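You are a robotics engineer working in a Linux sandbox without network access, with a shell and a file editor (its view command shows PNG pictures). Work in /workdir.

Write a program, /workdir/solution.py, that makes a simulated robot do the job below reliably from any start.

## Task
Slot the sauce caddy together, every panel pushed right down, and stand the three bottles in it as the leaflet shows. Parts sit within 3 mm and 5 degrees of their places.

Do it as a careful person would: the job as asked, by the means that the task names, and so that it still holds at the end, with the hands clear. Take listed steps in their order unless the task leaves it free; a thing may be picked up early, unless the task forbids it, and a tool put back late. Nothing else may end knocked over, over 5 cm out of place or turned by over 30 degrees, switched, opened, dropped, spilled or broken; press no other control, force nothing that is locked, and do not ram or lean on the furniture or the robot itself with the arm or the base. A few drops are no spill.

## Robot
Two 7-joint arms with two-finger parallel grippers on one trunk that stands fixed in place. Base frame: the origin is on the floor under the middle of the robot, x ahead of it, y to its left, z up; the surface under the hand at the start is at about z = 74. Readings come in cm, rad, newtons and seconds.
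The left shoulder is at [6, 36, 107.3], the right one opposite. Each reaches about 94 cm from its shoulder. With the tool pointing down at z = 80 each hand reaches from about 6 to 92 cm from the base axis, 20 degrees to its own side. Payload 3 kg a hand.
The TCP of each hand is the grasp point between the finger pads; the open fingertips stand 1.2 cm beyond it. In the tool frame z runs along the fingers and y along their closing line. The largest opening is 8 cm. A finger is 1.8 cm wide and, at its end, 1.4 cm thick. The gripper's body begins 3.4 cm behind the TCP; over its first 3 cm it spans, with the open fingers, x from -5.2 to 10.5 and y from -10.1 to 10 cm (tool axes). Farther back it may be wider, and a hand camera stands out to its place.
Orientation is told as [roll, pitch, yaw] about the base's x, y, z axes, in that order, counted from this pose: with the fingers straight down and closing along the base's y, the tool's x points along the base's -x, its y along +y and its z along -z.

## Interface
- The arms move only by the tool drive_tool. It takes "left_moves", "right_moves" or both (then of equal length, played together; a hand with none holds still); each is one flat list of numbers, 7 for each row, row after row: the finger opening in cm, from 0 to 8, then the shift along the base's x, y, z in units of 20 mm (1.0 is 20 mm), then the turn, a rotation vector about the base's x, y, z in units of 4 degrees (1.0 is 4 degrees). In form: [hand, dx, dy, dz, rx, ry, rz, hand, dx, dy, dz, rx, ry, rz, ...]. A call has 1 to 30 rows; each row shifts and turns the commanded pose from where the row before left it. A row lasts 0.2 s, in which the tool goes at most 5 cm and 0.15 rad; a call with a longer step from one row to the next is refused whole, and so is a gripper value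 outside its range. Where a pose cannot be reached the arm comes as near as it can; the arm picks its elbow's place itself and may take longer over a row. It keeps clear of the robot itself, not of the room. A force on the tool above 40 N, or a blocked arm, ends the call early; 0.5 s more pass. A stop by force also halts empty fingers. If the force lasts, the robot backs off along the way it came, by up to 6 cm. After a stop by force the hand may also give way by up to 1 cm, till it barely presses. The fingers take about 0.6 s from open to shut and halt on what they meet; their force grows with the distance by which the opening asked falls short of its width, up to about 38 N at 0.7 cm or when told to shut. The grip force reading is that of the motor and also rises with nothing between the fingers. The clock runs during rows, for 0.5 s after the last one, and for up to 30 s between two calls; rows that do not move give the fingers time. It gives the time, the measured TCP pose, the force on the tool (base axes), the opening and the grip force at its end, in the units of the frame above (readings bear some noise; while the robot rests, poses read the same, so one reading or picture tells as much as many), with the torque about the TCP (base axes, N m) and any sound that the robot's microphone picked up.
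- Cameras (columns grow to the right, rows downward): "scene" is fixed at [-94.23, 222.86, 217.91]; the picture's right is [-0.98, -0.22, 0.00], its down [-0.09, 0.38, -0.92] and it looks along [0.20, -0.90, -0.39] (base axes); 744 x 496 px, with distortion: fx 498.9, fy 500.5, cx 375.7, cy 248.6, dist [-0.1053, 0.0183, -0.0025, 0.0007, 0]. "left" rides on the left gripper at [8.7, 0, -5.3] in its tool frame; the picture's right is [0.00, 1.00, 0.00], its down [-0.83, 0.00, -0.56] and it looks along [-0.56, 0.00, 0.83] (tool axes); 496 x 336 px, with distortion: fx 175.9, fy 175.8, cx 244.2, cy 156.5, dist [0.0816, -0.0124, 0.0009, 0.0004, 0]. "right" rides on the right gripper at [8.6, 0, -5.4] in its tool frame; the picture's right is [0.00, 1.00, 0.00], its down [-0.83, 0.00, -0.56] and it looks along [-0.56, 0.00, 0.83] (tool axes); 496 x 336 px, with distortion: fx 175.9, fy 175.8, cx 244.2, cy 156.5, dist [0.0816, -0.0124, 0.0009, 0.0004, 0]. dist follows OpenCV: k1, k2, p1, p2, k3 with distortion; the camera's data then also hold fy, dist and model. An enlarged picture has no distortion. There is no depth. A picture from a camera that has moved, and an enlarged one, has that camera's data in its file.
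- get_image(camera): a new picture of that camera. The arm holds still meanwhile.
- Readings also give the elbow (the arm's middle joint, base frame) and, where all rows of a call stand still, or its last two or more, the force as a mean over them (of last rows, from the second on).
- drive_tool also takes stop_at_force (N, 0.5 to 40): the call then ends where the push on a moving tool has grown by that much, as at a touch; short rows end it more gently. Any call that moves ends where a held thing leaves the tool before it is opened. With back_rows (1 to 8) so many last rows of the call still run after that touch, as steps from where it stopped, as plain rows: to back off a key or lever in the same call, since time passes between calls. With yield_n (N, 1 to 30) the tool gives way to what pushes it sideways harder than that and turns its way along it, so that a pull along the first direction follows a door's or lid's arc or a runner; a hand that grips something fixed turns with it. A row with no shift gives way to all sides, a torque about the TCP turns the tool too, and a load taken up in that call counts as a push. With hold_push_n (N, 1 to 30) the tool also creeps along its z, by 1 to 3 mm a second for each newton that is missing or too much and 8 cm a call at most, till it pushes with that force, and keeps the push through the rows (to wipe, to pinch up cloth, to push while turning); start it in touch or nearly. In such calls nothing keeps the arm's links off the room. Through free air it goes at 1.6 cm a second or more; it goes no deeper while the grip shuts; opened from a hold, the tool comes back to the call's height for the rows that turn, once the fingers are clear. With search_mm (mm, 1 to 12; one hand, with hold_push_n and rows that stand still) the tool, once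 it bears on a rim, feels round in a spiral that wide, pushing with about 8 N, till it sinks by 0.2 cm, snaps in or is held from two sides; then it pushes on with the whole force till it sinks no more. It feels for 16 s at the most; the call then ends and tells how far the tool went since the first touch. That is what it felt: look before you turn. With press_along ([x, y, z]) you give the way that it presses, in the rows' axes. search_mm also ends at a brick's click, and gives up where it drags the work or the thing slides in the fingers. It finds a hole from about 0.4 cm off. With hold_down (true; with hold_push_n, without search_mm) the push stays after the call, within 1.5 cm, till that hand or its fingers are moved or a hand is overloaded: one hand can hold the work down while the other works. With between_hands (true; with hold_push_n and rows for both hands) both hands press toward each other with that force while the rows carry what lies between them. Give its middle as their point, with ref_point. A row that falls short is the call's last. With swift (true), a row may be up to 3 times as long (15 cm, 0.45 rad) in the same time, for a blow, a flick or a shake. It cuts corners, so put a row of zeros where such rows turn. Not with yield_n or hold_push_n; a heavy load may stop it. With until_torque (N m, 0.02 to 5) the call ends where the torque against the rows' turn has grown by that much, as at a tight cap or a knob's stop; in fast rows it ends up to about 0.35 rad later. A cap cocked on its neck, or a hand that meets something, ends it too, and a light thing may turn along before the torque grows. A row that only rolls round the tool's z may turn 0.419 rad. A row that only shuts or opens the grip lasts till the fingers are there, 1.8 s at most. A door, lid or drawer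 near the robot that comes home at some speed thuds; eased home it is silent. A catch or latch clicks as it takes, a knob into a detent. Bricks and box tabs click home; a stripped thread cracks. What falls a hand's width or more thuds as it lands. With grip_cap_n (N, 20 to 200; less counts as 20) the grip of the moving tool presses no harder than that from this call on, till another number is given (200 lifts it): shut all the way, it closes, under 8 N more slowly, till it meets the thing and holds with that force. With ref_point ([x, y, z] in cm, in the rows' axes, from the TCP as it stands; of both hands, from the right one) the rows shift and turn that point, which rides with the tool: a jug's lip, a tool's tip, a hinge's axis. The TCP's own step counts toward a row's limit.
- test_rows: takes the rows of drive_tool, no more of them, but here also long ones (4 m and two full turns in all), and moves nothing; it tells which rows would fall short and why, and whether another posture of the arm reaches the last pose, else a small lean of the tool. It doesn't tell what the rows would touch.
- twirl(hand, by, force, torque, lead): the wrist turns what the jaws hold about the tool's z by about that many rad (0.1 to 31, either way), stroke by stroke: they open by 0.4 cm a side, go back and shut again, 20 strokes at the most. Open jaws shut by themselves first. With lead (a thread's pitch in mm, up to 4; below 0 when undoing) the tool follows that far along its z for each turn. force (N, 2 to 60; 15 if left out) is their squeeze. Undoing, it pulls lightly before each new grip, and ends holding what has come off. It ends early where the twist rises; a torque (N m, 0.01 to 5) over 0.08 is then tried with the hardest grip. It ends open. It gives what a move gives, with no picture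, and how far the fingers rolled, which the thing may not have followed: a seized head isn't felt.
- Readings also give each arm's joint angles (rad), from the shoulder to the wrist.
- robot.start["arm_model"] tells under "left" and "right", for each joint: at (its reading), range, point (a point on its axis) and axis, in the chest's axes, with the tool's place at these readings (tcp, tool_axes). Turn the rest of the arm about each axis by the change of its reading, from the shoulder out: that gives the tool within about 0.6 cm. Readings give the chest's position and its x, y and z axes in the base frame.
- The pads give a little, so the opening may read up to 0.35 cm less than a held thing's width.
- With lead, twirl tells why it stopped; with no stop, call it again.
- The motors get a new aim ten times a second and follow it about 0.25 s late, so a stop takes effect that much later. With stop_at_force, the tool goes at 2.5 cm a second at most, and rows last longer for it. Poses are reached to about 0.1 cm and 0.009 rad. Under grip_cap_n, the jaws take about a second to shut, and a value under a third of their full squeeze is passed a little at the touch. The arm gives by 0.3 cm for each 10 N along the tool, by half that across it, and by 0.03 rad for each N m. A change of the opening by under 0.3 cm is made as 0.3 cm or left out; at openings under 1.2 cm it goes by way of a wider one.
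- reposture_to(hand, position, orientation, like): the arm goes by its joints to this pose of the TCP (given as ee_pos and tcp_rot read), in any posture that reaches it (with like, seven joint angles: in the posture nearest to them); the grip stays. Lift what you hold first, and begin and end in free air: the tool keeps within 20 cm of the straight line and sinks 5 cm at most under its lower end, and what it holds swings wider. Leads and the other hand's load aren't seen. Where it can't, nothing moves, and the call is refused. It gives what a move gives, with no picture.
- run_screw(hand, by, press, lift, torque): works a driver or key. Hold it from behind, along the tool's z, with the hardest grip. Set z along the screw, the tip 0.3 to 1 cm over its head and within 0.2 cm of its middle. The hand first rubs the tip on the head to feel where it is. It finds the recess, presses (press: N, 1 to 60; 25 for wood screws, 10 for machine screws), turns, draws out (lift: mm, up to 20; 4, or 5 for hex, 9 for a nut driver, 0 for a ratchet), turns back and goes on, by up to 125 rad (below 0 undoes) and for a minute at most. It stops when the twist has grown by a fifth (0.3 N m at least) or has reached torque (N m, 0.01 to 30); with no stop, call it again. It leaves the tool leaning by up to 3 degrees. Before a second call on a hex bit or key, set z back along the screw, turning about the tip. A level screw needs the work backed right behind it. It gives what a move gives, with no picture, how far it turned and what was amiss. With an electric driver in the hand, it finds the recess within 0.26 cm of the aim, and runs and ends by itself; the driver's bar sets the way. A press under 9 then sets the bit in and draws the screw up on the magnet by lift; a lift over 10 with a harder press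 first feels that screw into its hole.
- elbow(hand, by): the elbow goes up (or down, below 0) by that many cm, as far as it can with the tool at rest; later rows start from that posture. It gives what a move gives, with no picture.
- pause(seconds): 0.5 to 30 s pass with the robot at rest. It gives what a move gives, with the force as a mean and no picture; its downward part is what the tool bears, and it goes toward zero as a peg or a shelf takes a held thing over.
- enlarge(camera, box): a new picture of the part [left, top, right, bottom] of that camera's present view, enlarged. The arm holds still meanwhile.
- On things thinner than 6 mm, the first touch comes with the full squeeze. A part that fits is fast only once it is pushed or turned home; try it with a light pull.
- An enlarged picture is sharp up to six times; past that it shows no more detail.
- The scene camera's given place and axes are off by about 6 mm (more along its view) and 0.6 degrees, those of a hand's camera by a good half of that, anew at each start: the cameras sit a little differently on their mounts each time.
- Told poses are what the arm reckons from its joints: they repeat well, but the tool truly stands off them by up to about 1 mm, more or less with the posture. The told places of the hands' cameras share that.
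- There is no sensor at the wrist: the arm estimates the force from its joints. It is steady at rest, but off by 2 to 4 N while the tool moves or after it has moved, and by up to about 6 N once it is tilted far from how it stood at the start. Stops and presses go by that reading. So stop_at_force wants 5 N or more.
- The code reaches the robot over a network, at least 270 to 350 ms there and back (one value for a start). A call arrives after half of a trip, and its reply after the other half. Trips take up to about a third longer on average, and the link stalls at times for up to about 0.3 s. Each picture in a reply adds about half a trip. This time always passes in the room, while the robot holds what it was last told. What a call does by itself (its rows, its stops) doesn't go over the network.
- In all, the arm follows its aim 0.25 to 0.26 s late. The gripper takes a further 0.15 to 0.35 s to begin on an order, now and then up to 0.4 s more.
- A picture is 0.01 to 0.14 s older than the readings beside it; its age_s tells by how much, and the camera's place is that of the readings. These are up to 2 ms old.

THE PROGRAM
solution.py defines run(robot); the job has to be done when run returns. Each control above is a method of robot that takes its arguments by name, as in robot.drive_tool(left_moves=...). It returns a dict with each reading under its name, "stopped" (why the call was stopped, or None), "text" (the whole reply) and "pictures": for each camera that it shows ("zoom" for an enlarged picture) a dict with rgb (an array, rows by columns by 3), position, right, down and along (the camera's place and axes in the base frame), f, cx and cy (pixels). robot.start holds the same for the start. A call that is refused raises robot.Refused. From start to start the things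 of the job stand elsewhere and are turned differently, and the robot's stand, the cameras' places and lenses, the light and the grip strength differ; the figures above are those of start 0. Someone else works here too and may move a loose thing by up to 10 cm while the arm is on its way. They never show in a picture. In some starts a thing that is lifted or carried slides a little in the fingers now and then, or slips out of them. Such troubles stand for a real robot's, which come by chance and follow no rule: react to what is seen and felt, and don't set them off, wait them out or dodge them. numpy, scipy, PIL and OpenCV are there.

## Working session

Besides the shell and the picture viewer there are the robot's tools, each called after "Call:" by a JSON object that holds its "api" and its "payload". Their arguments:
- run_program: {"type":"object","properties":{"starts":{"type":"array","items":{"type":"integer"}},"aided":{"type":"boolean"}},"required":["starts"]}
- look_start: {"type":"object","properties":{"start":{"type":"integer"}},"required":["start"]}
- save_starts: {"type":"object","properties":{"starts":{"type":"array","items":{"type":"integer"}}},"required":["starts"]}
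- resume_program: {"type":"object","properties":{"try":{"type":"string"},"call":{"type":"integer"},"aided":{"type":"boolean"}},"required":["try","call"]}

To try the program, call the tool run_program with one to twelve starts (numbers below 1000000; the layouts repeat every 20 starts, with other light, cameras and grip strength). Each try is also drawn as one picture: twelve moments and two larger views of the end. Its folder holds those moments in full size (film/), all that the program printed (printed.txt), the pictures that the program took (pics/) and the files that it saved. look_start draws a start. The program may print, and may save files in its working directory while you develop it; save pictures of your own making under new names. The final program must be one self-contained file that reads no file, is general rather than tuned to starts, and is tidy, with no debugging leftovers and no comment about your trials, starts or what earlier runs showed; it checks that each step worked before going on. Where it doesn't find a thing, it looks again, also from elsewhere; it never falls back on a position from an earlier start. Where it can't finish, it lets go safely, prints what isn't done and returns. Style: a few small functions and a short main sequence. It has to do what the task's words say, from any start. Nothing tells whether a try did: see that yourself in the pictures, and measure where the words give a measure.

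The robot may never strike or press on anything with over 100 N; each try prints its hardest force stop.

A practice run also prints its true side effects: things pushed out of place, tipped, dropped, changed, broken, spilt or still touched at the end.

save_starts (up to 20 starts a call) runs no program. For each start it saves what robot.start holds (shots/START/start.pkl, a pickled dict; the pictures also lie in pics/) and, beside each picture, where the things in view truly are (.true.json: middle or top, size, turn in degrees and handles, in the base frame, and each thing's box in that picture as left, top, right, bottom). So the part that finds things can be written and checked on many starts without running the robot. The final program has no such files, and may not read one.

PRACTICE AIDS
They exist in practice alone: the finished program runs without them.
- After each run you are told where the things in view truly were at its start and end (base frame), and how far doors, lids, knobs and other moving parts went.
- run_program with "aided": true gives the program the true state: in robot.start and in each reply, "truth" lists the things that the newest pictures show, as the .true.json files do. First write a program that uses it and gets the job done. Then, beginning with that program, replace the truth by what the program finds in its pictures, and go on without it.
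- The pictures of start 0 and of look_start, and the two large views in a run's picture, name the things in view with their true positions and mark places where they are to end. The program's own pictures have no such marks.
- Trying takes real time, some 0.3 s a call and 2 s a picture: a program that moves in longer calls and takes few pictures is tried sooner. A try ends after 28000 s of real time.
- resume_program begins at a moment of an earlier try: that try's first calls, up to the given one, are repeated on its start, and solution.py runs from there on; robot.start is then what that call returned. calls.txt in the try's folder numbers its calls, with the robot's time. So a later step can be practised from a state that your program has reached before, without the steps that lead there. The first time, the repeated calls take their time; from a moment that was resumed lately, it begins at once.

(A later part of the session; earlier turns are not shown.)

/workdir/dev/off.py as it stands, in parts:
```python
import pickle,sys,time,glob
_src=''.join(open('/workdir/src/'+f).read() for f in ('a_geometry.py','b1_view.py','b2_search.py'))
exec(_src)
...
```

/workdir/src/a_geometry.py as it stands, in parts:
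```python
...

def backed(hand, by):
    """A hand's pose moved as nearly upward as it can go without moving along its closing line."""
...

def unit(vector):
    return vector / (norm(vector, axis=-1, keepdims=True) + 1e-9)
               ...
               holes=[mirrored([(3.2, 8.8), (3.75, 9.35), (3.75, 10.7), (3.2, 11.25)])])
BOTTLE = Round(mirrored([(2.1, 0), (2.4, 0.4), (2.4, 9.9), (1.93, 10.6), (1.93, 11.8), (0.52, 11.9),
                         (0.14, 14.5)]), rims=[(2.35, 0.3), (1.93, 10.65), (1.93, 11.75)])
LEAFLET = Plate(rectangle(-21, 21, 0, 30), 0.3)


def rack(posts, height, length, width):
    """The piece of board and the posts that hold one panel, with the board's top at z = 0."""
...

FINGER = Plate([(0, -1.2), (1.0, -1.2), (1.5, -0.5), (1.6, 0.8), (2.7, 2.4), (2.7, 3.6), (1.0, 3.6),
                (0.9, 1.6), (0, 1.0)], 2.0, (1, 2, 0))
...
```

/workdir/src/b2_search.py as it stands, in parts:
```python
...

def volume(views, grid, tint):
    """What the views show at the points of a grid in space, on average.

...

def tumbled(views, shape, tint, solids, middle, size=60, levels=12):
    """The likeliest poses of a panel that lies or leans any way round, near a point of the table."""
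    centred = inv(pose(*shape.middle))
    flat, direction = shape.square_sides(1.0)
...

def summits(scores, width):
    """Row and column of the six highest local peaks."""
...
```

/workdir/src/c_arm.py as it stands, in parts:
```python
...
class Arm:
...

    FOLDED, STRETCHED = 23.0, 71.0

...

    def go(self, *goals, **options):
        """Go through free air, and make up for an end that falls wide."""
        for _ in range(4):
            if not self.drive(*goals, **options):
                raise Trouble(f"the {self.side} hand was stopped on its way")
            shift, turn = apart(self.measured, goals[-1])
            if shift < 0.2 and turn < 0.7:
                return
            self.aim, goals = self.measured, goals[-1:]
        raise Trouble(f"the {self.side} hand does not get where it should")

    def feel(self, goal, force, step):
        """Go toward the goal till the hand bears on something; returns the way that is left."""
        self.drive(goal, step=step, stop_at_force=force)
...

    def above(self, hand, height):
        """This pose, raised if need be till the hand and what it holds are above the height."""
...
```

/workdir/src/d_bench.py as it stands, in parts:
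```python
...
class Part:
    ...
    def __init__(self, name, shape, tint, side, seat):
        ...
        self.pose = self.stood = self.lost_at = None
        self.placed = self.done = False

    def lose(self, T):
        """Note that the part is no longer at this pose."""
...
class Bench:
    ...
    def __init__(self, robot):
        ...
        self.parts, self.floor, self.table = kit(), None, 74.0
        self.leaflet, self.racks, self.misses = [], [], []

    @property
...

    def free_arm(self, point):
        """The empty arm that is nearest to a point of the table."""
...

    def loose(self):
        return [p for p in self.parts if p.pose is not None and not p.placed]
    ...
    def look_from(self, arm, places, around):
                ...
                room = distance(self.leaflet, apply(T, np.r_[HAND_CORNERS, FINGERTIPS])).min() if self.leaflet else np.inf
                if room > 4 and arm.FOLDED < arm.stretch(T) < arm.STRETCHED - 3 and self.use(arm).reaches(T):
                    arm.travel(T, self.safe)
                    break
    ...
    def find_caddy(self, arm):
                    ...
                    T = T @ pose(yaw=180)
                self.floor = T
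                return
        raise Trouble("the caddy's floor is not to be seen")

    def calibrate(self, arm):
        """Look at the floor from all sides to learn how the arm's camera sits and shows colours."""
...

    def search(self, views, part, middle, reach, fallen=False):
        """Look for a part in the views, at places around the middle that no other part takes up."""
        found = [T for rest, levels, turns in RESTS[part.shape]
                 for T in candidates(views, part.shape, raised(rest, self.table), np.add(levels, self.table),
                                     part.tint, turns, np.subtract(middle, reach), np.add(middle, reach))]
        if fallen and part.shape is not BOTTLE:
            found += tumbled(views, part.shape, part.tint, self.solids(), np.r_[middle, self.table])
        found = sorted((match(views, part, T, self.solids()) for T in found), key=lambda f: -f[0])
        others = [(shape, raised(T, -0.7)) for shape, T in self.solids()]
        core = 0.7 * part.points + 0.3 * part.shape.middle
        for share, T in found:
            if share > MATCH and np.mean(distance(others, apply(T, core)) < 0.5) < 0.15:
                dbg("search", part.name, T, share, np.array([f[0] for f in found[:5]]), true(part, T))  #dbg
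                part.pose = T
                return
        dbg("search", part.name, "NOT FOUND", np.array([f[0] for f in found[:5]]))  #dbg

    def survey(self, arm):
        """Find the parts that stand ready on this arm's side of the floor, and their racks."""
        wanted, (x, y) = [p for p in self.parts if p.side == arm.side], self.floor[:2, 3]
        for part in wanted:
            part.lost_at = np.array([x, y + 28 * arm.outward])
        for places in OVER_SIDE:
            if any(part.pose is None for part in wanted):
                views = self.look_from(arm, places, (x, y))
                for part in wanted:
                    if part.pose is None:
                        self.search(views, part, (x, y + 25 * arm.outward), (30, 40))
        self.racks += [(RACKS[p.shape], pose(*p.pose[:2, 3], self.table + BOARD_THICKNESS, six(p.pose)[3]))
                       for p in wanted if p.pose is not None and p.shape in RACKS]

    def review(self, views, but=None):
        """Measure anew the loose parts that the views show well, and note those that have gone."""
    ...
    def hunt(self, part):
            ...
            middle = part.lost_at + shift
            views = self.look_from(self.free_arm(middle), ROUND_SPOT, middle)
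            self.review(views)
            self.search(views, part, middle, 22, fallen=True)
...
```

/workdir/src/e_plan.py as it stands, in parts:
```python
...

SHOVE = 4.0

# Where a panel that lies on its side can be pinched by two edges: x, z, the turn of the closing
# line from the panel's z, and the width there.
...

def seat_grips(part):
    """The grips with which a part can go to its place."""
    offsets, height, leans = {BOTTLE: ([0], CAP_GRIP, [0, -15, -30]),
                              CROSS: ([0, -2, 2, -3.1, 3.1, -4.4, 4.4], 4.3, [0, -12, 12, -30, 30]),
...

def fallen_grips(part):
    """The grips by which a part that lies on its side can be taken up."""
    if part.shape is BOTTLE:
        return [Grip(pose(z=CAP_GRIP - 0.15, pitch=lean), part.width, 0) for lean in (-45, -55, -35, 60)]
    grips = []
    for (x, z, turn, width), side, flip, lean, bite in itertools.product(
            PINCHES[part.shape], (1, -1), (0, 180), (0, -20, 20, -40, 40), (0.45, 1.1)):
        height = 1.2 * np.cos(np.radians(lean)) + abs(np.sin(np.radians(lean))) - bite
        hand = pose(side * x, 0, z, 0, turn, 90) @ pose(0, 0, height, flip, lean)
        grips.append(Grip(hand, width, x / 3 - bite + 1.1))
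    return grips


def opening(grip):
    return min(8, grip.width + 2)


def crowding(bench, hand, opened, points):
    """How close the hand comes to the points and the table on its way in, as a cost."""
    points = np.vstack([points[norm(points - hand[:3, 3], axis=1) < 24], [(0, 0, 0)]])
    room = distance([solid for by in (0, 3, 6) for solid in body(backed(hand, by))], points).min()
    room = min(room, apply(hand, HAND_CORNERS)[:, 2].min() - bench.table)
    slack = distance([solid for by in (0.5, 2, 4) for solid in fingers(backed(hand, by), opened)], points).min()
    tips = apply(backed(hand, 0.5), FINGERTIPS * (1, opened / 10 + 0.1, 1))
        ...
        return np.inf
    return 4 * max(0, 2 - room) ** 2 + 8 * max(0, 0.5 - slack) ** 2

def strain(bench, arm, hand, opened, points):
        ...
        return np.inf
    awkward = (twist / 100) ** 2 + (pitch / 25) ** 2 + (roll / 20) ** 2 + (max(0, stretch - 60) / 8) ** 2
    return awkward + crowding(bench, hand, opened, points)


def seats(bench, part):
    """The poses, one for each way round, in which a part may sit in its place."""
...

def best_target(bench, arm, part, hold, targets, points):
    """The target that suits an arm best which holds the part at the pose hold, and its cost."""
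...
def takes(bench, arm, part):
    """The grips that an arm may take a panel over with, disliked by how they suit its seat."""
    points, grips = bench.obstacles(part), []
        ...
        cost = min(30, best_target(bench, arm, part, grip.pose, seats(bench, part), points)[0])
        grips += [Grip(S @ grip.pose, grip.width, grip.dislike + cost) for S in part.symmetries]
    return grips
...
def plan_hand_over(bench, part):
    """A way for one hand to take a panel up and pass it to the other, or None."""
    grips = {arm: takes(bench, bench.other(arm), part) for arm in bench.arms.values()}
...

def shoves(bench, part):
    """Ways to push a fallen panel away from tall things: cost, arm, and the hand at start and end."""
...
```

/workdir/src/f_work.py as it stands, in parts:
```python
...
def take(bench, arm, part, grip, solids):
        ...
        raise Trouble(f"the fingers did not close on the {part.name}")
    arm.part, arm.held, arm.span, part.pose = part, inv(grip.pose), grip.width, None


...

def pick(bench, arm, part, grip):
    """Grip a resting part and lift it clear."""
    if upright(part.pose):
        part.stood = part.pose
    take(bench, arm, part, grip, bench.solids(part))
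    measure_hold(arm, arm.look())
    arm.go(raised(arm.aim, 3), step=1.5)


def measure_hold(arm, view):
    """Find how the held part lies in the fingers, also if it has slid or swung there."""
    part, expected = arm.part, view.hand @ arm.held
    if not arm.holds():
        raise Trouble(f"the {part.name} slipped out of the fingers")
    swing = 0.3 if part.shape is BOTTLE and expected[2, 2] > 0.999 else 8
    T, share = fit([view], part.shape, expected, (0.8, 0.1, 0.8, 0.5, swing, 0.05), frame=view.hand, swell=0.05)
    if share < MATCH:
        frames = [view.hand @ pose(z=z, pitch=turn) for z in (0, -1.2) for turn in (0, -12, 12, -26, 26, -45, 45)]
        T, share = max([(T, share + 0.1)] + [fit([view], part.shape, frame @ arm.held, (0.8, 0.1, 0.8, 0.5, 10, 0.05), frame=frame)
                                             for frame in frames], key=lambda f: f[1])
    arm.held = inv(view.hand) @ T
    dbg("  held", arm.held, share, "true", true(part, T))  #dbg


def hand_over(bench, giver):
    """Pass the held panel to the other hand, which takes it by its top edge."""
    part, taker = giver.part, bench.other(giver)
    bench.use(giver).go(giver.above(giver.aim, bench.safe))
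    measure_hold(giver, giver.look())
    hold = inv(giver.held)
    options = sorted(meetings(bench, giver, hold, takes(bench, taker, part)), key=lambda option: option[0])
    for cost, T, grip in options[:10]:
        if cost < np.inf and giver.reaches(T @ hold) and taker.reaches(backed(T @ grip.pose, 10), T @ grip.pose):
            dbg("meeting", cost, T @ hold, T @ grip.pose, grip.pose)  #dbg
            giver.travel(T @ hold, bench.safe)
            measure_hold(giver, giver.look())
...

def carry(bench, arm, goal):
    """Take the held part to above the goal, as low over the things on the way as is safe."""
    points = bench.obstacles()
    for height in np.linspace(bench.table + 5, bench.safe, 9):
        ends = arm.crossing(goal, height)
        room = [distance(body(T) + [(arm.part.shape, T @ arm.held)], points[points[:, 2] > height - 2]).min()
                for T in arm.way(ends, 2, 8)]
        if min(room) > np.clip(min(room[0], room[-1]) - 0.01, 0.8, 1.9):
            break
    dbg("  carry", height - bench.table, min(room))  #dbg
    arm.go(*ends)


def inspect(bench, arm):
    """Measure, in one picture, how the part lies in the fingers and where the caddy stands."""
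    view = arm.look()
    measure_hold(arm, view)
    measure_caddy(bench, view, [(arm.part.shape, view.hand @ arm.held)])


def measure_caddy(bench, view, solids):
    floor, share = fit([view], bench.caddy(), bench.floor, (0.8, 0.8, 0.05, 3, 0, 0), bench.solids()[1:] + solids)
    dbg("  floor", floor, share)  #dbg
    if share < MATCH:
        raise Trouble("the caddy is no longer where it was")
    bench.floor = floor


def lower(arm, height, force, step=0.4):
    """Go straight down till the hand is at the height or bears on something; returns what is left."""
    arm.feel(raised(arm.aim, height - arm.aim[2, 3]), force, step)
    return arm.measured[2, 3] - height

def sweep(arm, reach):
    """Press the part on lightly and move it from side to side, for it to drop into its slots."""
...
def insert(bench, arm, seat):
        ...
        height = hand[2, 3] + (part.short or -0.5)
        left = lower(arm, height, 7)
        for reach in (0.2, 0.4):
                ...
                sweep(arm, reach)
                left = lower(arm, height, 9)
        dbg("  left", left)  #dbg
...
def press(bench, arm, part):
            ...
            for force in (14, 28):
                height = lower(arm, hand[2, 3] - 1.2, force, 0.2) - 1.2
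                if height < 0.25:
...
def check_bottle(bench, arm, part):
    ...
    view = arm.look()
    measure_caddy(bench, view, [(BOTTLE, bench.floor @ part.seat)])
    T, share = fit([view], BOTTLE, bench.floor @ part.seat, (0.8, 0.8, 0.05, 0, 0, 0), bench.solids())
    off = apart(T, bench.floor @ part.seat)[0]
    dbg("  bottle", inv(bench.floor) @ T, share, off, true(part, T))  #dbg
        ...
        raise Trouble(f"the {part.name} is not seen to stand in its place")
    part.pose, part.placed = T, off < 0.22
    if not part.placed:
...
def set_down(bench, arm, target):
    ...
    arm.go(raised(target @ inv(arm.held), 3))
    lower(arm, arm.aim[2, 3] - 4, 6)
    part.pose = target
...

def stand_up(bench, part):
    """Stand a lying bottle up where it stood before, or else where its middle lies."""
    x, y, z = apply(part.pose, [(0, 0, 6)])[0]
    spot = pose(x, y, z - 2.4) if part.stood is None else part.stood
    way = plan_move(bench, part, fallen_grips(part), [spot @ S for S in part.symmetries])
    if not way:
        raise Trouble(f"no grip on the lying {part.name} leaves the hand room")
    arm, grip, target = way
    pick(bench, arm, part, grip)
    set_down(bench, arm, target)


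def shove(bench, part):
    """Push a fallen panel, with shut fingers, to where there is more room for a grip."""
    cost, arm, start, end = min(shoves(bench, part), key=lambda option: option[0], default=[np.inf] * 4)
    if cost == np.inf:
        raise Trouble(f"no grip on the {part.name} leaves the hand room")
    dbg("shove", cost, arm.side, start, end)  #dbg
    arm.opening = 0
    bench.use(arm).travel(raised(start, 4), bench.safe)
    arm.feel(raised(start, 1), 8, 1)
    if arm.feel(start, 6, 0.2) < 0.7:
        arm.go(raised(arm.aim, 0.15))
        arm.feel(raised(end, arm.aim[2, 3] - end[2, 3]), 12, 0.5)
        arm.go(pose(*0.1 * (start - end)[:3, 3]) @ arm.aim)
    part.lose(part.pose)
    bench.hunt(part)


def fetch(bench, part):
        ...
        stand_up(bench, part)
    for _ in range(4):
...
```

```bash
cd /workdir && cp -r src dev/src_v2 && python3 - <<'EOF'
import re
def sub(f,a,b):
    s=open('src/'+f).read(); assert s.count(a)==1,(f,a,s.count(a)); open('src/'+f,'w').write(s.replace(a,b))
def between(f,a,z,b):
    s=open('src/'+f).read(); i=s.index(a); j=s.index(z,i) if z else len(s); open('src/'+f,'w').write(s[:i]+b+s[j:])
A='a_geometry.py'
between(A,'def backed(','def unit(','''def righted(hand):
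    """A hand's frame, turned about its closing line till z points as nearly upward as it can."""
    return hand @ pose(pitch=np.degrees(np.arctan2(hand[2, 0], hand[2, 2])))


def backed(hand, by):
    """A hand's pose moved as nearly upward as it can go without moving along its closing line."""
    return pose(*by * righted(hand)[:3, 2]) @ hand


''')
between(A,'BOTTLE = Round','LEAFLET =','''BOTTLE = Round(mirrored([(2.3, 0), (2.4, 0.25), (2.4, 9.85), (1.93, 10.6), (1.93, 11.9), (0.64, 11.92),
                         (0.2, 14.5)]), rims=[(2.4, 0.2), (1.93, 10.67), (1.93, 11.9)])
''')
between(A,'def rack(','FINGER =','''def rack(posts, height, *extent):
    """The piece of board and the posts that hold one panel, with the board's top at z = 0."""
    return Group([(Plate(rectangle(*extent), BOARD_THICKNESS, (0, 1, 2)), pose(z=-BOARD_THICKNESS / 2))]
                 + [(Plate(rectangle(-1, 1, 0, height), 1.8), pose(x)) for x in (-posts, posts)])


RACKS = {CROSS: rack(3.1, 2.0, -9.5, 22.5, -5.1, 5.1), RAIL: rack(6.8, 1.6, -12.5, 12.5, -3, 3),
         HANDLE: rack(6.8, 1.6, -12.5, 12.5, -5, 9)}

''')
C='c_arm.py'
sub(C,'23.0, 71.0','23.0, 72.5')
between(C,'    def go(self','    def feel(','''    def go(self, *goals, **options):
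        """Go through free air, and make up for an end that falls wide."""
        for _ in range(3):
            if not self.drive(*goals, **options):
                raise Trouble(f"the {self.side} hand was stopped on its way")
            shift, turn = apart(self.measured, goals[-1])
            if shift < 0.2 and turn < 0.7:
                return
            self.aim, goals = self.measured, goals[-1:]
        if shift > 1.5 or turn > 4:
            raise Trouble(f"the {self.side} hand does not get where it should")

''')
sub(C,'''    def above(self''','''    def lower(self, height, force):
        """Go straight down, slowly at the end, till the hand bears on something or is at the height.

        Returns how far above the height it stays.
        """
        drops = self.aim[2, 3] - height - np.linspace(1.2, 0, 8)
        self.drive(*[raised(self.aim, -max(0, drop)) for drop in drops], step=0.4, stop_at_force=force)
        return self.measured[2, 3] - height

    def above(self''')
D='d_bench.py'
sub(D,'''        self.placed = self.done = False
''','''        self.placed = self.done = False
        self.setbacks = self.delays = 0
''')
between(D,'    def free_arm(','    def loose(','''    def looker(self, point):
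        """The arm to look at a point with: the nearer one, unless the other holds something."""
        return min(self.arms.values(), key=lambda arm: (arm.part is None, norm(point - arm.shoulder[:2])))

''')
sub(D,'''        self.leaflet, self.racks, self.misses = [], [], []
''','''        self.leaflet, self.racks, self.misses, self.caddy_lost = [], [], [], False
''')
sub(D,'''                if room > 4 and arm.FOLDED < arm.stretch(T) < arm.STRETCHED - 3 and self.use(arm).reaches(T):
''','''                easy = room > 4 and abs(T[1, 3]) < 52 and arm.FOLDED < arm.stretch(T) < arm.STRETCHED - 4.5
                if easy and self.use(arm).reaches(T):
''')
sub(D,'                self.floor = T\n','                self.floor, self.caddy_lost = T, False\n')
sub(D,'''    def calibrate(self''','''    def sight_caddy(self, views, solids=()):
        """Measure the caddy near where it stood, and tell whether it is there."""
        T, share = fit(views, self.caddy(), self.floor, (0.8, 0.8, 0.05, 3, 0, 0), [*self.solids()[1:], *solids])
        dbg("  floor", T, share)  #dbg
        if share > MATCH:
            self.floor = T
        return share > MATCH

    def calibrate(self''')
between(D,'    def search(self','    def survey(','''    def search(self, views, part, middle, reach, fallen=False):
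        """Look for a part in the views, at places around the middle that no other part takes up."""
        seat, solids = self.floor @ part.seat, self.solids()
        found = [T for rest, levels, turns in RESTS[part.shape]
                 for T in candidates(views, part.shape, raised(rest, self.table), np.add(levels, self.table),
                                     part.tint, turns, np.subtract(middle, reach), np.add(middle, reach))]
        if fallen:
            found += [raised(seat, by) for by in (0, 1)]
            found += (toppled if part.shape is BOTTLE else tumbled)(views, part, solids, np.r_[middle, self.table])
        found = sorted((match(views, part, T, solids) for T in found), key=lambda f: -f[0])
        others, core = [(shape, raised(T, -0.7)) for shape, T in solids], 0.7 * part.points + 0.3 * part.shape.middle
        for share, T in found:
            offset = min(np.abs(apply(T @ S, part.points) - apply(seat, part.points)).max() for S in part.symmetries)
            seated = offset < 0.6 + part.short
            if share > MATCH and (seated or np.mean(distance(others, apply(T, core)) < 0.5) < 0.2):
                dbg("search", part.name, T, share, seated, np.array([f[0] for f in found[:5]]), true(part, T))  #dbg
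                part.pose, part.placed = T, seated and part.shape is not BOTTLE
                return
        dbg("search", part.name, "NOT FOUND", np.array([f[0] for f in found[:5]]))  #dbg

''')
between(D,'        self.racks += [','    def review(','''        for part in wanted:
            if part.pose is not None and upright(part.pose):
                part.stood = part.pose
                if part.shape in RACKS:  # a board's longer side points away from the robot
                    rack, T = RACKS[part.shape], raised(part.pose, self.table + BOARD_THICKNESS - part.pose[2, 3])
                    self.racks.append((rack, max((T @ S for S in part.symmetries), key=lambda T: apply(T, rack.filling(5))[:, 0].mean())))

''')
sub(D,'''self.look_from(self.free_arm(middle), ROUND_SPOT, middle)
''','''self.look_from(self.looker(middle), ROUND_SPOT, middle)
            self.sight_caddy(views)
''')
B='b2_search.py'
sub(B,'def tumbled(views, shape, tint, solids, middle, size=60, levels=12):','def tumbled(views, part, solids, middle, size=60, levels=16):')
sub(B,'    centred = inv(pose(*shape.middle))','    shape, centred = part.shape, inv(pose(*part.shape.middle))')
sub(B,'volume(views, grid, tint)\n    edges, colour = (','volume(views, grid, part.tint)\n    edges, colour = (')
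sub(B,'def summits(','''def toppled(views, part, solids, middle):
    return []


def summits(''')
E='e_plan.py'
sub(E,'SHOVE = 4.0\n\n','')
sub(E,'''

def seat_grips(''','''# Where it can be taken by its faces: x, z and the turn of the hand from straight above the panel.
FACES = {CROSS: [(6.6, 1.4, 90), (5.5, 1.0, 135), (0, 1.0, 130), (6.9, 4.6, 60)],
         RAIL: [(10.9, 4.2, 90), (10.9, 4.2, 45), (6.8, 1.0, 130), (0, 4.6, 0), (5, 4.6, 0), (0, 1.0, 130)],
         HANDLE: [(10.9, 4.2, 90), (6.8, 1.0, 130), (5.2, 9.5, 70), (0, 1.0, 130)]}


def seat_grips(''')
between(E,'def fallen_grips(','def crowding(','''def fallen_grips(part):
    """The grips by which a part that lies or leans can be taken up."""
    if part.shape is BOTTLE:
        return ([Grip(pose(z=CAP_GRIP - 0.15, pitch=lean), part.width, 0) for lean in (-45, -55, -35, 60)]
                + [Grip(pose(z=11.3, pitch=lean) @ pose(z=0.5), part.width, 3) for lean in (-75, -90, -110, 90)])
    grips = [Grip(pose(x, 0, z, 0, turn) @ pose(yaw=flip), part.width, x / 4)
             for x, z, turn in FACES[part.shape] for flip in (0, 180)]
    for (x, z, turn, width), side, flip, lean, bite in itertools.product(
            PINCHES[part.shape], (1, -1), (0, 180), (0, -20, 20, -40, 40), (0.55, 1.1)):
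        height = 1.2 * np.cos(np.radians(lean)) + abs(np.sin(np.radians(lean))) - bite
        hand = pose(side * x, 0, z, 0, turn, 90) @ pose(0, 0, height, flip, lean)
        grips.append(Grip(hand, width, x / 3 - bite + 1.1))
    return grips


def opening(grip):
    return min(8, grip.width + (2 if grip.width < 1 else 1.3))


''')
between(E,'    slack = distance(','    return 4 * max','''    slack = distance([solid for by in (0.2, 2, 4) for solid in fingers(backed(hand, by), opened)], points).min()
    tips = apply(backed(hand, 0.2), FINGERTIPS * (1, opened / 10 + 0.1, 1))
    if room < 0.4 or slack < 0.02 or tips[:, 2].min() < bench.table:
        return np.inf
''')
sub(E,'''    awkward = (twist / 100) ** 2 + (pitch / 25) ** 2 + (roll / 20) ** 2 + (max(0, stretch - 60) / 8) ** 2
    return awkward + crowding''','''    awkward = (twist / 100) ** 2 + (pitch / 25) ** 2 + (roll / 20) ** 2 + (max(0, stretch - 60) / 8) ** 2
    return awkward + max(0, stretch - 68.5) ** 2 + crowding''')
sub(E,'''    """The grips that an arm may take a panel over with, disliked by how they suit its seat."""''','''    """The grips that an arm may take a part over with, disliked by how they suit its seat."""''')
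sub(E,'grip.dislike + cost) for S in part.symmetries]','grip.dislike + cost) for S in ways_round(part)]')
between(E,'def seats(','def best_target(','''def ways_round(part):
    return [pose(yaw=turn) for turn in range(0, 360, 90 if part.shape is BOTTLE else 180)]


def seats(bench, part):
    """The poses, one for each way round, in which a part may sit in its place."""
    return [bench.floor @ part.seat @ S for S in ways_round(part)]


''')
sub(E,'to take a panel up and pass','to take a part up and pass')
between(E,'def shoves(',None,'''def plan_drag(bench, part):
    """Where to put shut fingers on a fallen part and how to shift it, to gain room for a grip."""
    points, with_part, fixed = bench.obstacles(part), bench.obstacles(), bench.solids(part) + bench.racks + bench.leaflet
    tall, grips = cKDTree(points[points[:, 2] > bench.table + 4]), fallen_grips(part)
    hands = [part.pose @ S @ grip.pose for grip in grips for S in ways_round(part)]
    hands = [(T, grips[i // len(ways_round(part))]) for i, T in enumerate(hands) if T[2, 2] > 0.9][::3]
    edge = min(apply(T, rack.filling(5))[:, 0].min() for rack, T in bench.racks)  # the table reaches this far
    body_points, ways = apply(part.pose, part.points), []
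    for turn, length in itertools.product(np.radians(range(0, 360, 30)), (2.5, 5, 9)):
        shift = length * np.array([np.cos(turn), np.sin(turn), 0])
        swept = np.vstack([body_points + (0, 0, 0.15) * np.array(by) + shift * by / length for by in np.arange(1, length + 1)])
        if distance(fixed, swept).min() > -0.2 and (body_points + shift)[:, 0].mean() > edge + 3:
            ease = min([40] + [crowding(bench, pose(*shift) @ T, opening(grip), points) for T, grip in hands])
            ways.append((ease + length / 3 - 3 * np.minimum(tall.query(body_points + shift)[0], 10).mean(), shift))
    options = []
    for cost, shift in sorted(ways, key=lambda way: way[0])[:8]:
        for arm, x, turn, lean in itertools.product(bench.arms.values(), (0, -3, 3), range(0, 360, 45), (0, -25, 25)):
            spot = apply(part.pose, [(0, 0, 5.5 + x) if part.shape is BOTTLE else (1.6 * x, 0, 1.9)])[0]
            hand = pose(*spot + (0, 0, 2.4 if part.shape is BOTTLE else 0.3), turn, lean) @ pose(z=1.2)
            options.append((cost + abs(x) + strain(bench, arm, raised(hand, 1.5), 0, with_part)
                            + strain(bench, arm, pose(*shift) @ raised(hand, 0.5), 0, points), arm, hand, shift))
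    return min(options, key=lambda option: option[0], default=[np.inf] * 4)
''')
F='f_work.py'
sub(F,'''    arm.part, arm.held, arm.span, part.pose = part, inv(grip.pose), grip.width, None
''','''    held = inv(arm.measured) @ part.pose
    arm.part, arm.held, arm.span, part.pose = part, pose(y=-(held @ grip.pose)[1, 3]) @ held, grip.width, None
''')
between(F,'def pick(','def hand_over(','''def pick(bench, arm, part, grip):
    """Grip a resting part, lift it a little and see that it comes along."""
    take(bench, arm, part, grip, bench.solids(part))
    gripped = arm.aim @ arm.held
    arm.go(raised(arm.aim, 3), step=1.5)
    measure_hold(arm, arm.look())
    if upright(part.stood if part.stood is not None else np.zeros((4, 4))) and gripped[2, 2] > 0.999 and (arm.aim @ arm.held - gripped)[2, 3] < 1.7:
        arm.lower(arm.aim[2, 3] - 3, 6)
        part.pose = gripped
        arm.release()
        raise Trouble(f"the {part.name} slid down in the fingers")


def measure_hold(arm, view):
    """Find how the held part lies in the fingers: as it was gripped, or else slid down or swung."""
    part, frame = arm.part, righted(view.hand)
    if not arm.holds():
        raise Trouble(f"the {part.name} slipped out of the fingers")

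    def attempt(slide, swing, play, doubt):
        T = frame @ pose(z=-slide, pitch=swing) @ inv(frame) @ view.hand @ arm.held
        T, share = fit([view], part.shape, T, (play, 0.1, 0.8, 0.5, 10 * play, 0.05), frame=frame, swell=0.05)
        return share - doubt, T

    doubt = 0 if part.shape is CROSS else 0.3 if part.shape is BOTTLE and (view.hand @ arm.held)[2, 2] > 0.999 else 0.1
    found = [attempt(0, 0, 0, 0), attempt(0, 0, 0.8, doubt)]
    if max(share for share, _ in found) < 0.72:
        found += [attempt(slide, 0, 0.3, doubt + 0.06) for slide in (1.2, 2.2)]
        found += [attempt(slide, swing, 0.8, doubt + 0.08) for slide in (0, 1.2) for swing in (-12, 12, -26, 26, -45, 45)]
    share, T = max(found, key=lambda f: f[0])
    arm.held = inv(view.hand) @ T
    dbg("  held", arm.held, share, "true", true(part, T), [f[0] for f in found].index(share))  #dbg


''')
sub(F,'''"""Pass the held panel to the other hand, which takes it by its top edge."""''','''"""Pass the held part to the other hand, which takes it by its top."""''')
between(F,'def carry(','def sweep(','''def carry(bench, arm, goal):
    """Take the held part to the goal, only as high over the things on the way as it has to go."""
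    points, way = bench.obstacles(), []
    for T in arm.way((arm.aim, goal), 1.6, 4):
        near, low = points[norm(points[:, :2] - T[:2, 3], axis=1) < 25], arm.above(T, bench.table + 2.5)
        T = arm.above(T, bench.safe)
        while T[2, 3] - 1 > low[2, 3] and (not len(near) or distance(
                body(raised(T, -1)) + [(arm.part.shape, raised(T, -1) @ arm.held)], near).min() > 1.5):
            T = raised(T, -1)
        way.append(T)
    heights = np.array([T[2, 3] for T in way])
    way = [raised(T, heights[max(0, i - 2):i + 3].max() - T[2, 3]) for i, T in enumerate(way)]
    dbg("  carry", np.array([T[2, 3] for T in way[::3]]).round())  #dbg
    arm.go(*way[:-1:2], way[-1])


def inspect(bench, arm):
    """Measure, in one picture, how the part lies in the fingers and where the caddy stands."""
    view = arm.look()
    measure_hold(arm, view)
    measure_caddy(bench, view, arm.part.shape, view.hand @ arm.held)


def measure_caddy(bench, view, shape, T):
    """Measure the caddy in a view that also shows a shape at a pose."""
    bench.caddy_lost = not bench.sight_caddy([view], [(shape, T)])
    if bench.caddy_lost:
        raise Trouble("the caddy is no longer where it was")


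''')
s=open('src/'+F).read()
s=s.replace('lower(arm, height, 7)','arm.lower(height, 7)').replace('lower(arm, height, 9)','arm.lower(height, 9)')
s=s.replace('lower(arm, hand[2, 3] - 1.2, force, 0.2) - 1.2','arm.lower(hand[2, 3] - 1.0, force) - 1.0').replace('lower(arm, arm.aim[2, 3] - 4, 6)','arm.lower(arm.aim[2, 3] - 4, 6)')
s=s.replace('measure_caddy(bench, view, [(BOTTLE, bench.floor @ part.seat)])','measure_caddy(bench, view, BOTTLE, bench.floor @ part.seat)')
s=s.replace('off = apart(T, bench.floor @ part.seat)[0]','off = norm((T - bench.floor @ part.seat)[:2, 3])').replace('off < 0.22','off < 0.2')
open('src/'+F,'w').write(s)
between(F,'def stand_up(',None,'''def stand_up(bench, part):
    """Stand a lying bottle up where it stood before, or else where it lies; tells whether a hand can."""
    x, y, z = apply(part.pose, [(0, 0, 6)])[0]
    spot = pose(x, y, z - 2.4) if part.stood is None else part.stood
    way = plan_move(bench, part, fallen_grips(part), [spot @ S for S in part.symmetries])
    if way:
        pick(bench, way[0], part, way[1])
        set_down(bench, way[0], way[2])


def drag(bench, part):
    """Put shut fingers on a fallen part and draw it to where there is more room for a grip."""
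    cost, arm, hand, shift = plan_drag(bench, part)
    dbg("drag", cost, arm and getattr(arm, "side", 0), hand, shift)  #dbg
    if cost == np.inf:
        raise Trouble(f"no grip on the {part.name} leaves the hand room")
    arm.opening = 0
    bench.use(arm).travel(raised(hand, 3), bench.safe)
    arm.lower(hand[2, 3] - 1, 6)
    arm.drive(pose(*shift) @ arm.aim, step=0.4, hold_push_n=8, press_along=[0, 0, -1])
    arm.aim = arm.measured
    arm.go(raised(arm.aim, 3), step=1)
    part.lose(pose(*shift) @ part.pose)
    bench.hunt(part)


def fetch(bench, part):
    """Take a part up, if possible so that the same hand can set it in its place."""
    for _ in range(4):
        way = plan_move(bench, part, seat_grips(part), seats(bench, part))
        if not way and part.shape is BOTTLE and not upright(part.pose):
            stand_up(bench, part)
            way = plan_move(bench, part, seat_grips(part), seats(bench, part))
        way = way or plan_hand_over(bench, part)
        if way:
            return pick(bench, way[0], part, way[1])
        part.delays += 1
        if upright(part.pose) or next_part(bench) is not part:
            break
        drag(bench, part)
    raise Trouble(f"no grip on the {part.name} leaves the hand room")


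def ready(bench, part):
    """Get the part into a hand that can set it in its place; returns the arm and the seat."""
    if not bench.holder(part):
        fetch(bench, part)
    for _ in range(4):
        arm = bench.use(bench.holder(part))
        hold = inv(arm.held)
        cost, target = best_target(bench, arm, part, hold, seats(bench, part), bench.obstacles())
        dbg("  seat", cost)  #dbg
        if cost < np.inf and arm.span == part.width and arm.reaches(arm.above(target @ hold, bench.safe), target @ hold):
            return arm, inv(bench.floor) @ target
        hand_over(bench, arm)
    raise Trouble(f"neither hand gets the {part.name} to its place")


def place(bench, part):
    """Put a part in its place and check that it sits there."""
    arm = bench.arms[part.side]
    if not part.placed:
        arm, seat = ready(bench, part)
        insert(bench, arm, seat)
        part.placed = True
        if part.shape is CROSS:
            make_room(bench, arm)
        arm.release()
    if part.shape is BOTTLE:
        check_bottle(bench, arm, part)
    else:
        press(bench, arm, part)
    part.done = True


def recover(bench):
    """After a setback, find out what the hands still hold, and lift them clear."""
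    for arm in bench.arms.values():
        if arm.part:
            arm.grip(0)
            arm.part.pose = None
            if not arm.holds():
                arm.part.lose(arm.measured @ arm.held)
                arm.release()
        if not arm.part:
            arm.go(arm.above(arm.aim, bench.safe), step=1.5)


def take_stock(bench):
    """Find again what has gone from its place."""
    if bench.caddy_lost:
        bench.find_caddy(bench.looker(bench.floor[:2, 3]))
    if not any(arm.part for arm in bench.arms.values()):
        for part in bench.missing():
            bench.hunt(part)


def next_part(bench):
    """The part whose turn it is; a bottle that is hard to get at waits for the others."""
    left = [p for p in bench.parts if not p.done]
    return min([p for p in left if p is left[0] or p.shape is left[0].shape is BOTTLE],
               key=lambda p: (not bench.holder(p), p.delays), default=None)


def assemble(bench):
    """Place all parts in turn, and make up for setbacks."""
    troubled = False
    while part := next_part(bench):
        dbg("=====", part.name)  #dbg
        try:
            if troubled:
                recover(bench)
            take_stock(bench)
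            place(bench, part)
            troubled = False
        except Trouble as trouble:
            print(f"Setback: {trouble}.")
            dbg("TROUBLE", trouble)  #dbg
            troubled, part.setbacks = True, part.setbacks + 1
            if part.setbacks > 7:
                raise Trouble(f"eight tries at the {part.name} failed") from trouble


def clear_hands(bench):
    """Put down what the hands still hold, and move both away from the work."""
    recover(bench)
    for arm in bench.arms.values():
        if arm.part:
            arm.lower(bench.table, 6)
            arm.release()
    for arm in bench.arms.values():
        bench.use(arm)


def run(robot):
    bench = Bench(robot)
    try:
        for side in ("right", "left"):
            views = bench.calibrate(bench.arms[side])
            if not bench.leaflet:
                bench.find_leaflet(views)
            bench.survey(bench.arms[side])
        assemble(bench)
    except (Trouble, robot.Refused) as trouble:
        print(f"Stopped: {trouble}. Not done:", ", ".join(p.name for p in bench.parts if not p.done))
    try:
        clear_hands(bench)
    except (Trouble, robot.Refused) as trouble:
        print(f"The hands are not parked: {trouble}.")
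''')
sub(F,'''    if upright(part.stood if part.stood is not None else np.zeros((4, 4))) and gripped[2, 2] > 0.999 and (arm.aim @ arm.held - gripped)[2, 3] < 1.7:''','''    if gripped[2, 2] > 0.999 and (arm.aim @ arm.held - gripped)[2, 3] < 1.7:''')
sub(F,'''        part.pose = gripped
        arm.release()''','''        part.lose(gripped)
        arm.release()''')
sub(F,'or else where it lies; tells whether a hand can."""','or else where it lies, if a hand can."""')
EOF
./build.sh dev
```

```text
1527 solution.py
```

```bash
cd /workdir && python3 - <<'EOF'
s=open('src/f_work.py').read()
a="    heights = np.array([T[2, 3] for T in way])\n"
s=s.replace(a,"    heights = np.array([T[2, 3] for T in way] + [goal[2, 3]])\n")
open('src/f_work.py','w').write(s)
EOF
cat > dev/x_drop.py <<'EOF'

_PLAN = {}
def _setup(robot):
    rng = _seed(robot)
    for i in [*rng.choice(4, _NUM[0], replace=False), *4 + rng.choice(3, _NUM[1], replace=False), *7 + rng.choice(3, _NUM[2], replace=False)]: _PLAN[int(i)] = rng.uniform(0.15, 1)
    dbg("drops", _PLAN)
_NUM = (1, 2, 2)
_SETUP.append(_setup)
_carry = carry
def carry(bench, arm, goal):
    i = bench.parts.index(arm.part)
    if i not in _PLAN: return _carry(bench, arm, goal)
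    def go(*way):
        del arm.go
        P = np.array([T[:3, 3] for T in (arm.aim, *way)])
        _DROP.update(part=i, at=_PLAN.pop(i) * norm(np.diff(P, axis=0), axis=1).sum()); arm.go(*way)
    arm.go = go
    _carry(bench, arm, goal)
EOF
cat > dev/digest.py <<'EOF'
import sys,re,glob
# one line per part: only what went beyond the plain course
for pat in sys.argv[1:]:
  for f in sorted(glob.glob('/workdir/runs/'+pat+'*/log.txt')):
    print('#####',f.split('/')[-2]); line=''; name=None
    for l in open(f):
        l=re.sub(r'\s+',' ',l.strip()).replace('[ ','[').replace(' ]',']').replace('-0. ','0 ').replace('0. ','0 ')
        tag,_,r=l.partition(' '); c=tag.split('|')[0]
        if r.startswith('====='):
            if r[6:9]!=name: line+=' | '+r[6:9]; name=r[6:9]
        elif r.startswith('drive'):
            if 'left the tool' in r: line+=' SLIP@'+c
            elif 'passed its limit' in r or 'blocked' in r: line+=' FORCE@'+c
        elif r.startswith('INDUCED'): line+=' DROP@'+c
        elif r.startswith('search'):
            if 'NOT FOUND' in r: line+=' nf'+r.split('[')[1][:4]
            elif name:
                m=re.search(r'\[([^\]]*)\] (\S+) (\S+) \[[^\]]*\] ?(?:\[([^\]]*)\] t(\d+))?',r); p=[float(x) for x in m[1].split()]
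                e=max(abs(float(x)) for x in m[4].split()) if m[4] else -1
                line+=' f:%s(%.0f,%.0f,%.0f t%s %s e%.1f%s)'%(r.split()[1][:3],p[0],p[1],p[2],m[5],m[2],e,' seated' if m[3]=='True' else '')
        elif r.startswith('plan'):
            m=re.search(r'(left|right) (\S+) grip',r)
            if float(m[2])>5: line+=' %s%.0f'%(m[1][0],float(m[2]))
        elif r.startswith('held'):
            m=re.search(r'\] (\S+) true (?:\[([^\]]*)\] t\d+|None) (\d+)',r)
            e=max(abs(float(x)) for x in m[2].split()) if m[2] else -1
            if e>.5 or int(m[3])>1: line+=' h@%s(%s e%.1f #%s)'%(c,m[1],e,m[3])
        elif r.startswith('left'):
            if float(r[5:])>.9: line+=' L'+r[5:]
        elif r.startswith('bottle'):
            o=float(re.search(r'\] \S+ (\S+)',r)[1]); line+=' %.2f'%o
        elif r.startswith('proud'):
            if max([0]+[abs(float(x)) for x in re.findall(r'-?\d+\.?\d*',r)])>.28: line+=' '+r
        elif r.startswith('meeting'): line+=' MEET'
        elif r.startswith('drag'): line+=' DRAG@'+c
        elif r.startswith('make room'): line+=' room'
        elif r.startswith('TROUBLE'):
            if 'stopped on its way' not in r: line+=' !%s[%s]'%(c,re.sub(r'the |bottle |panel |side ','',r[8:])[:34])
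        elif r.startswith('real'): line+=' '+r
        elif 'Error' in l or l.startswith('File'): line+=' '+l[:120]
    print(line)
EOF
cat > /tmp/t5.py <<'EOF'
exec(open('/workdir/dev/full.py').read())
b,V=bench_at('021_start8',36); b0,_=bench_at('021_start8',20)
for part in b0.parts:
    if part.shape in RACKS:
        rack,T=RACKS[part.shape],raised(part.pose,b.table+.9-part.pose[2,3]); b.racks.append((rack,max((T@S for S in part.symmetries),key=lambda T:apply(T,rack.filling(5))[:,0].mean())))
p=b.parts[1]; print(six(p.pose)); t=time.time()
print(plan_move(b,p,seat_grips(p),seats(b,p)),time.time()-t); w=plan_hand_over(b,p); print(time.time()-t)
r=plan_drag(b,p); print(r[0],r[1].side,six(r[2]),r[3],time.time()-t)
class R:
    pass
a=b.arms['left']; a.part=b.parts[7]; a.held=inv(pose(z=11.95)); a.aim=raised(a.part.pose@pose(z=11.95,yaw=-45),3); a.part.pose=None; a.go=lambda *w: print(len(w))
for q in b.parts[:7]: q.placed=True
carry(b,a,raised(b.floor@a.part.seat@pose(z=11.95),8.6)); print(time.time()-t)
EOF
python3 /tmp/t5.py; ./build.sh dev dev/x_drop.py
```

```text
[ 50.34  20.46  74.55 177.18   2.46 -81.47]
None 0.02892780303955078
plan divider panel left 16.63 grip [ -6.8   -0.65   2.8  180.    -0.   -90.  ] pick [56.95 17.45 75.9  -2.82 -2.46 -8.53] place [ 52.95   0.76 101.06  -0.    -0.   -45.  ] 8 6
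8.32790231704712
-29.16464063110112 left [ 50.23  18.58  76.33 -45.    -0.     0.  ] [-0.  -2.5  0. ] 38.61915159225464
  carry [ 91.  92.  94.  96. 101.]
8
39.264591455459595
1545 solution.py
```

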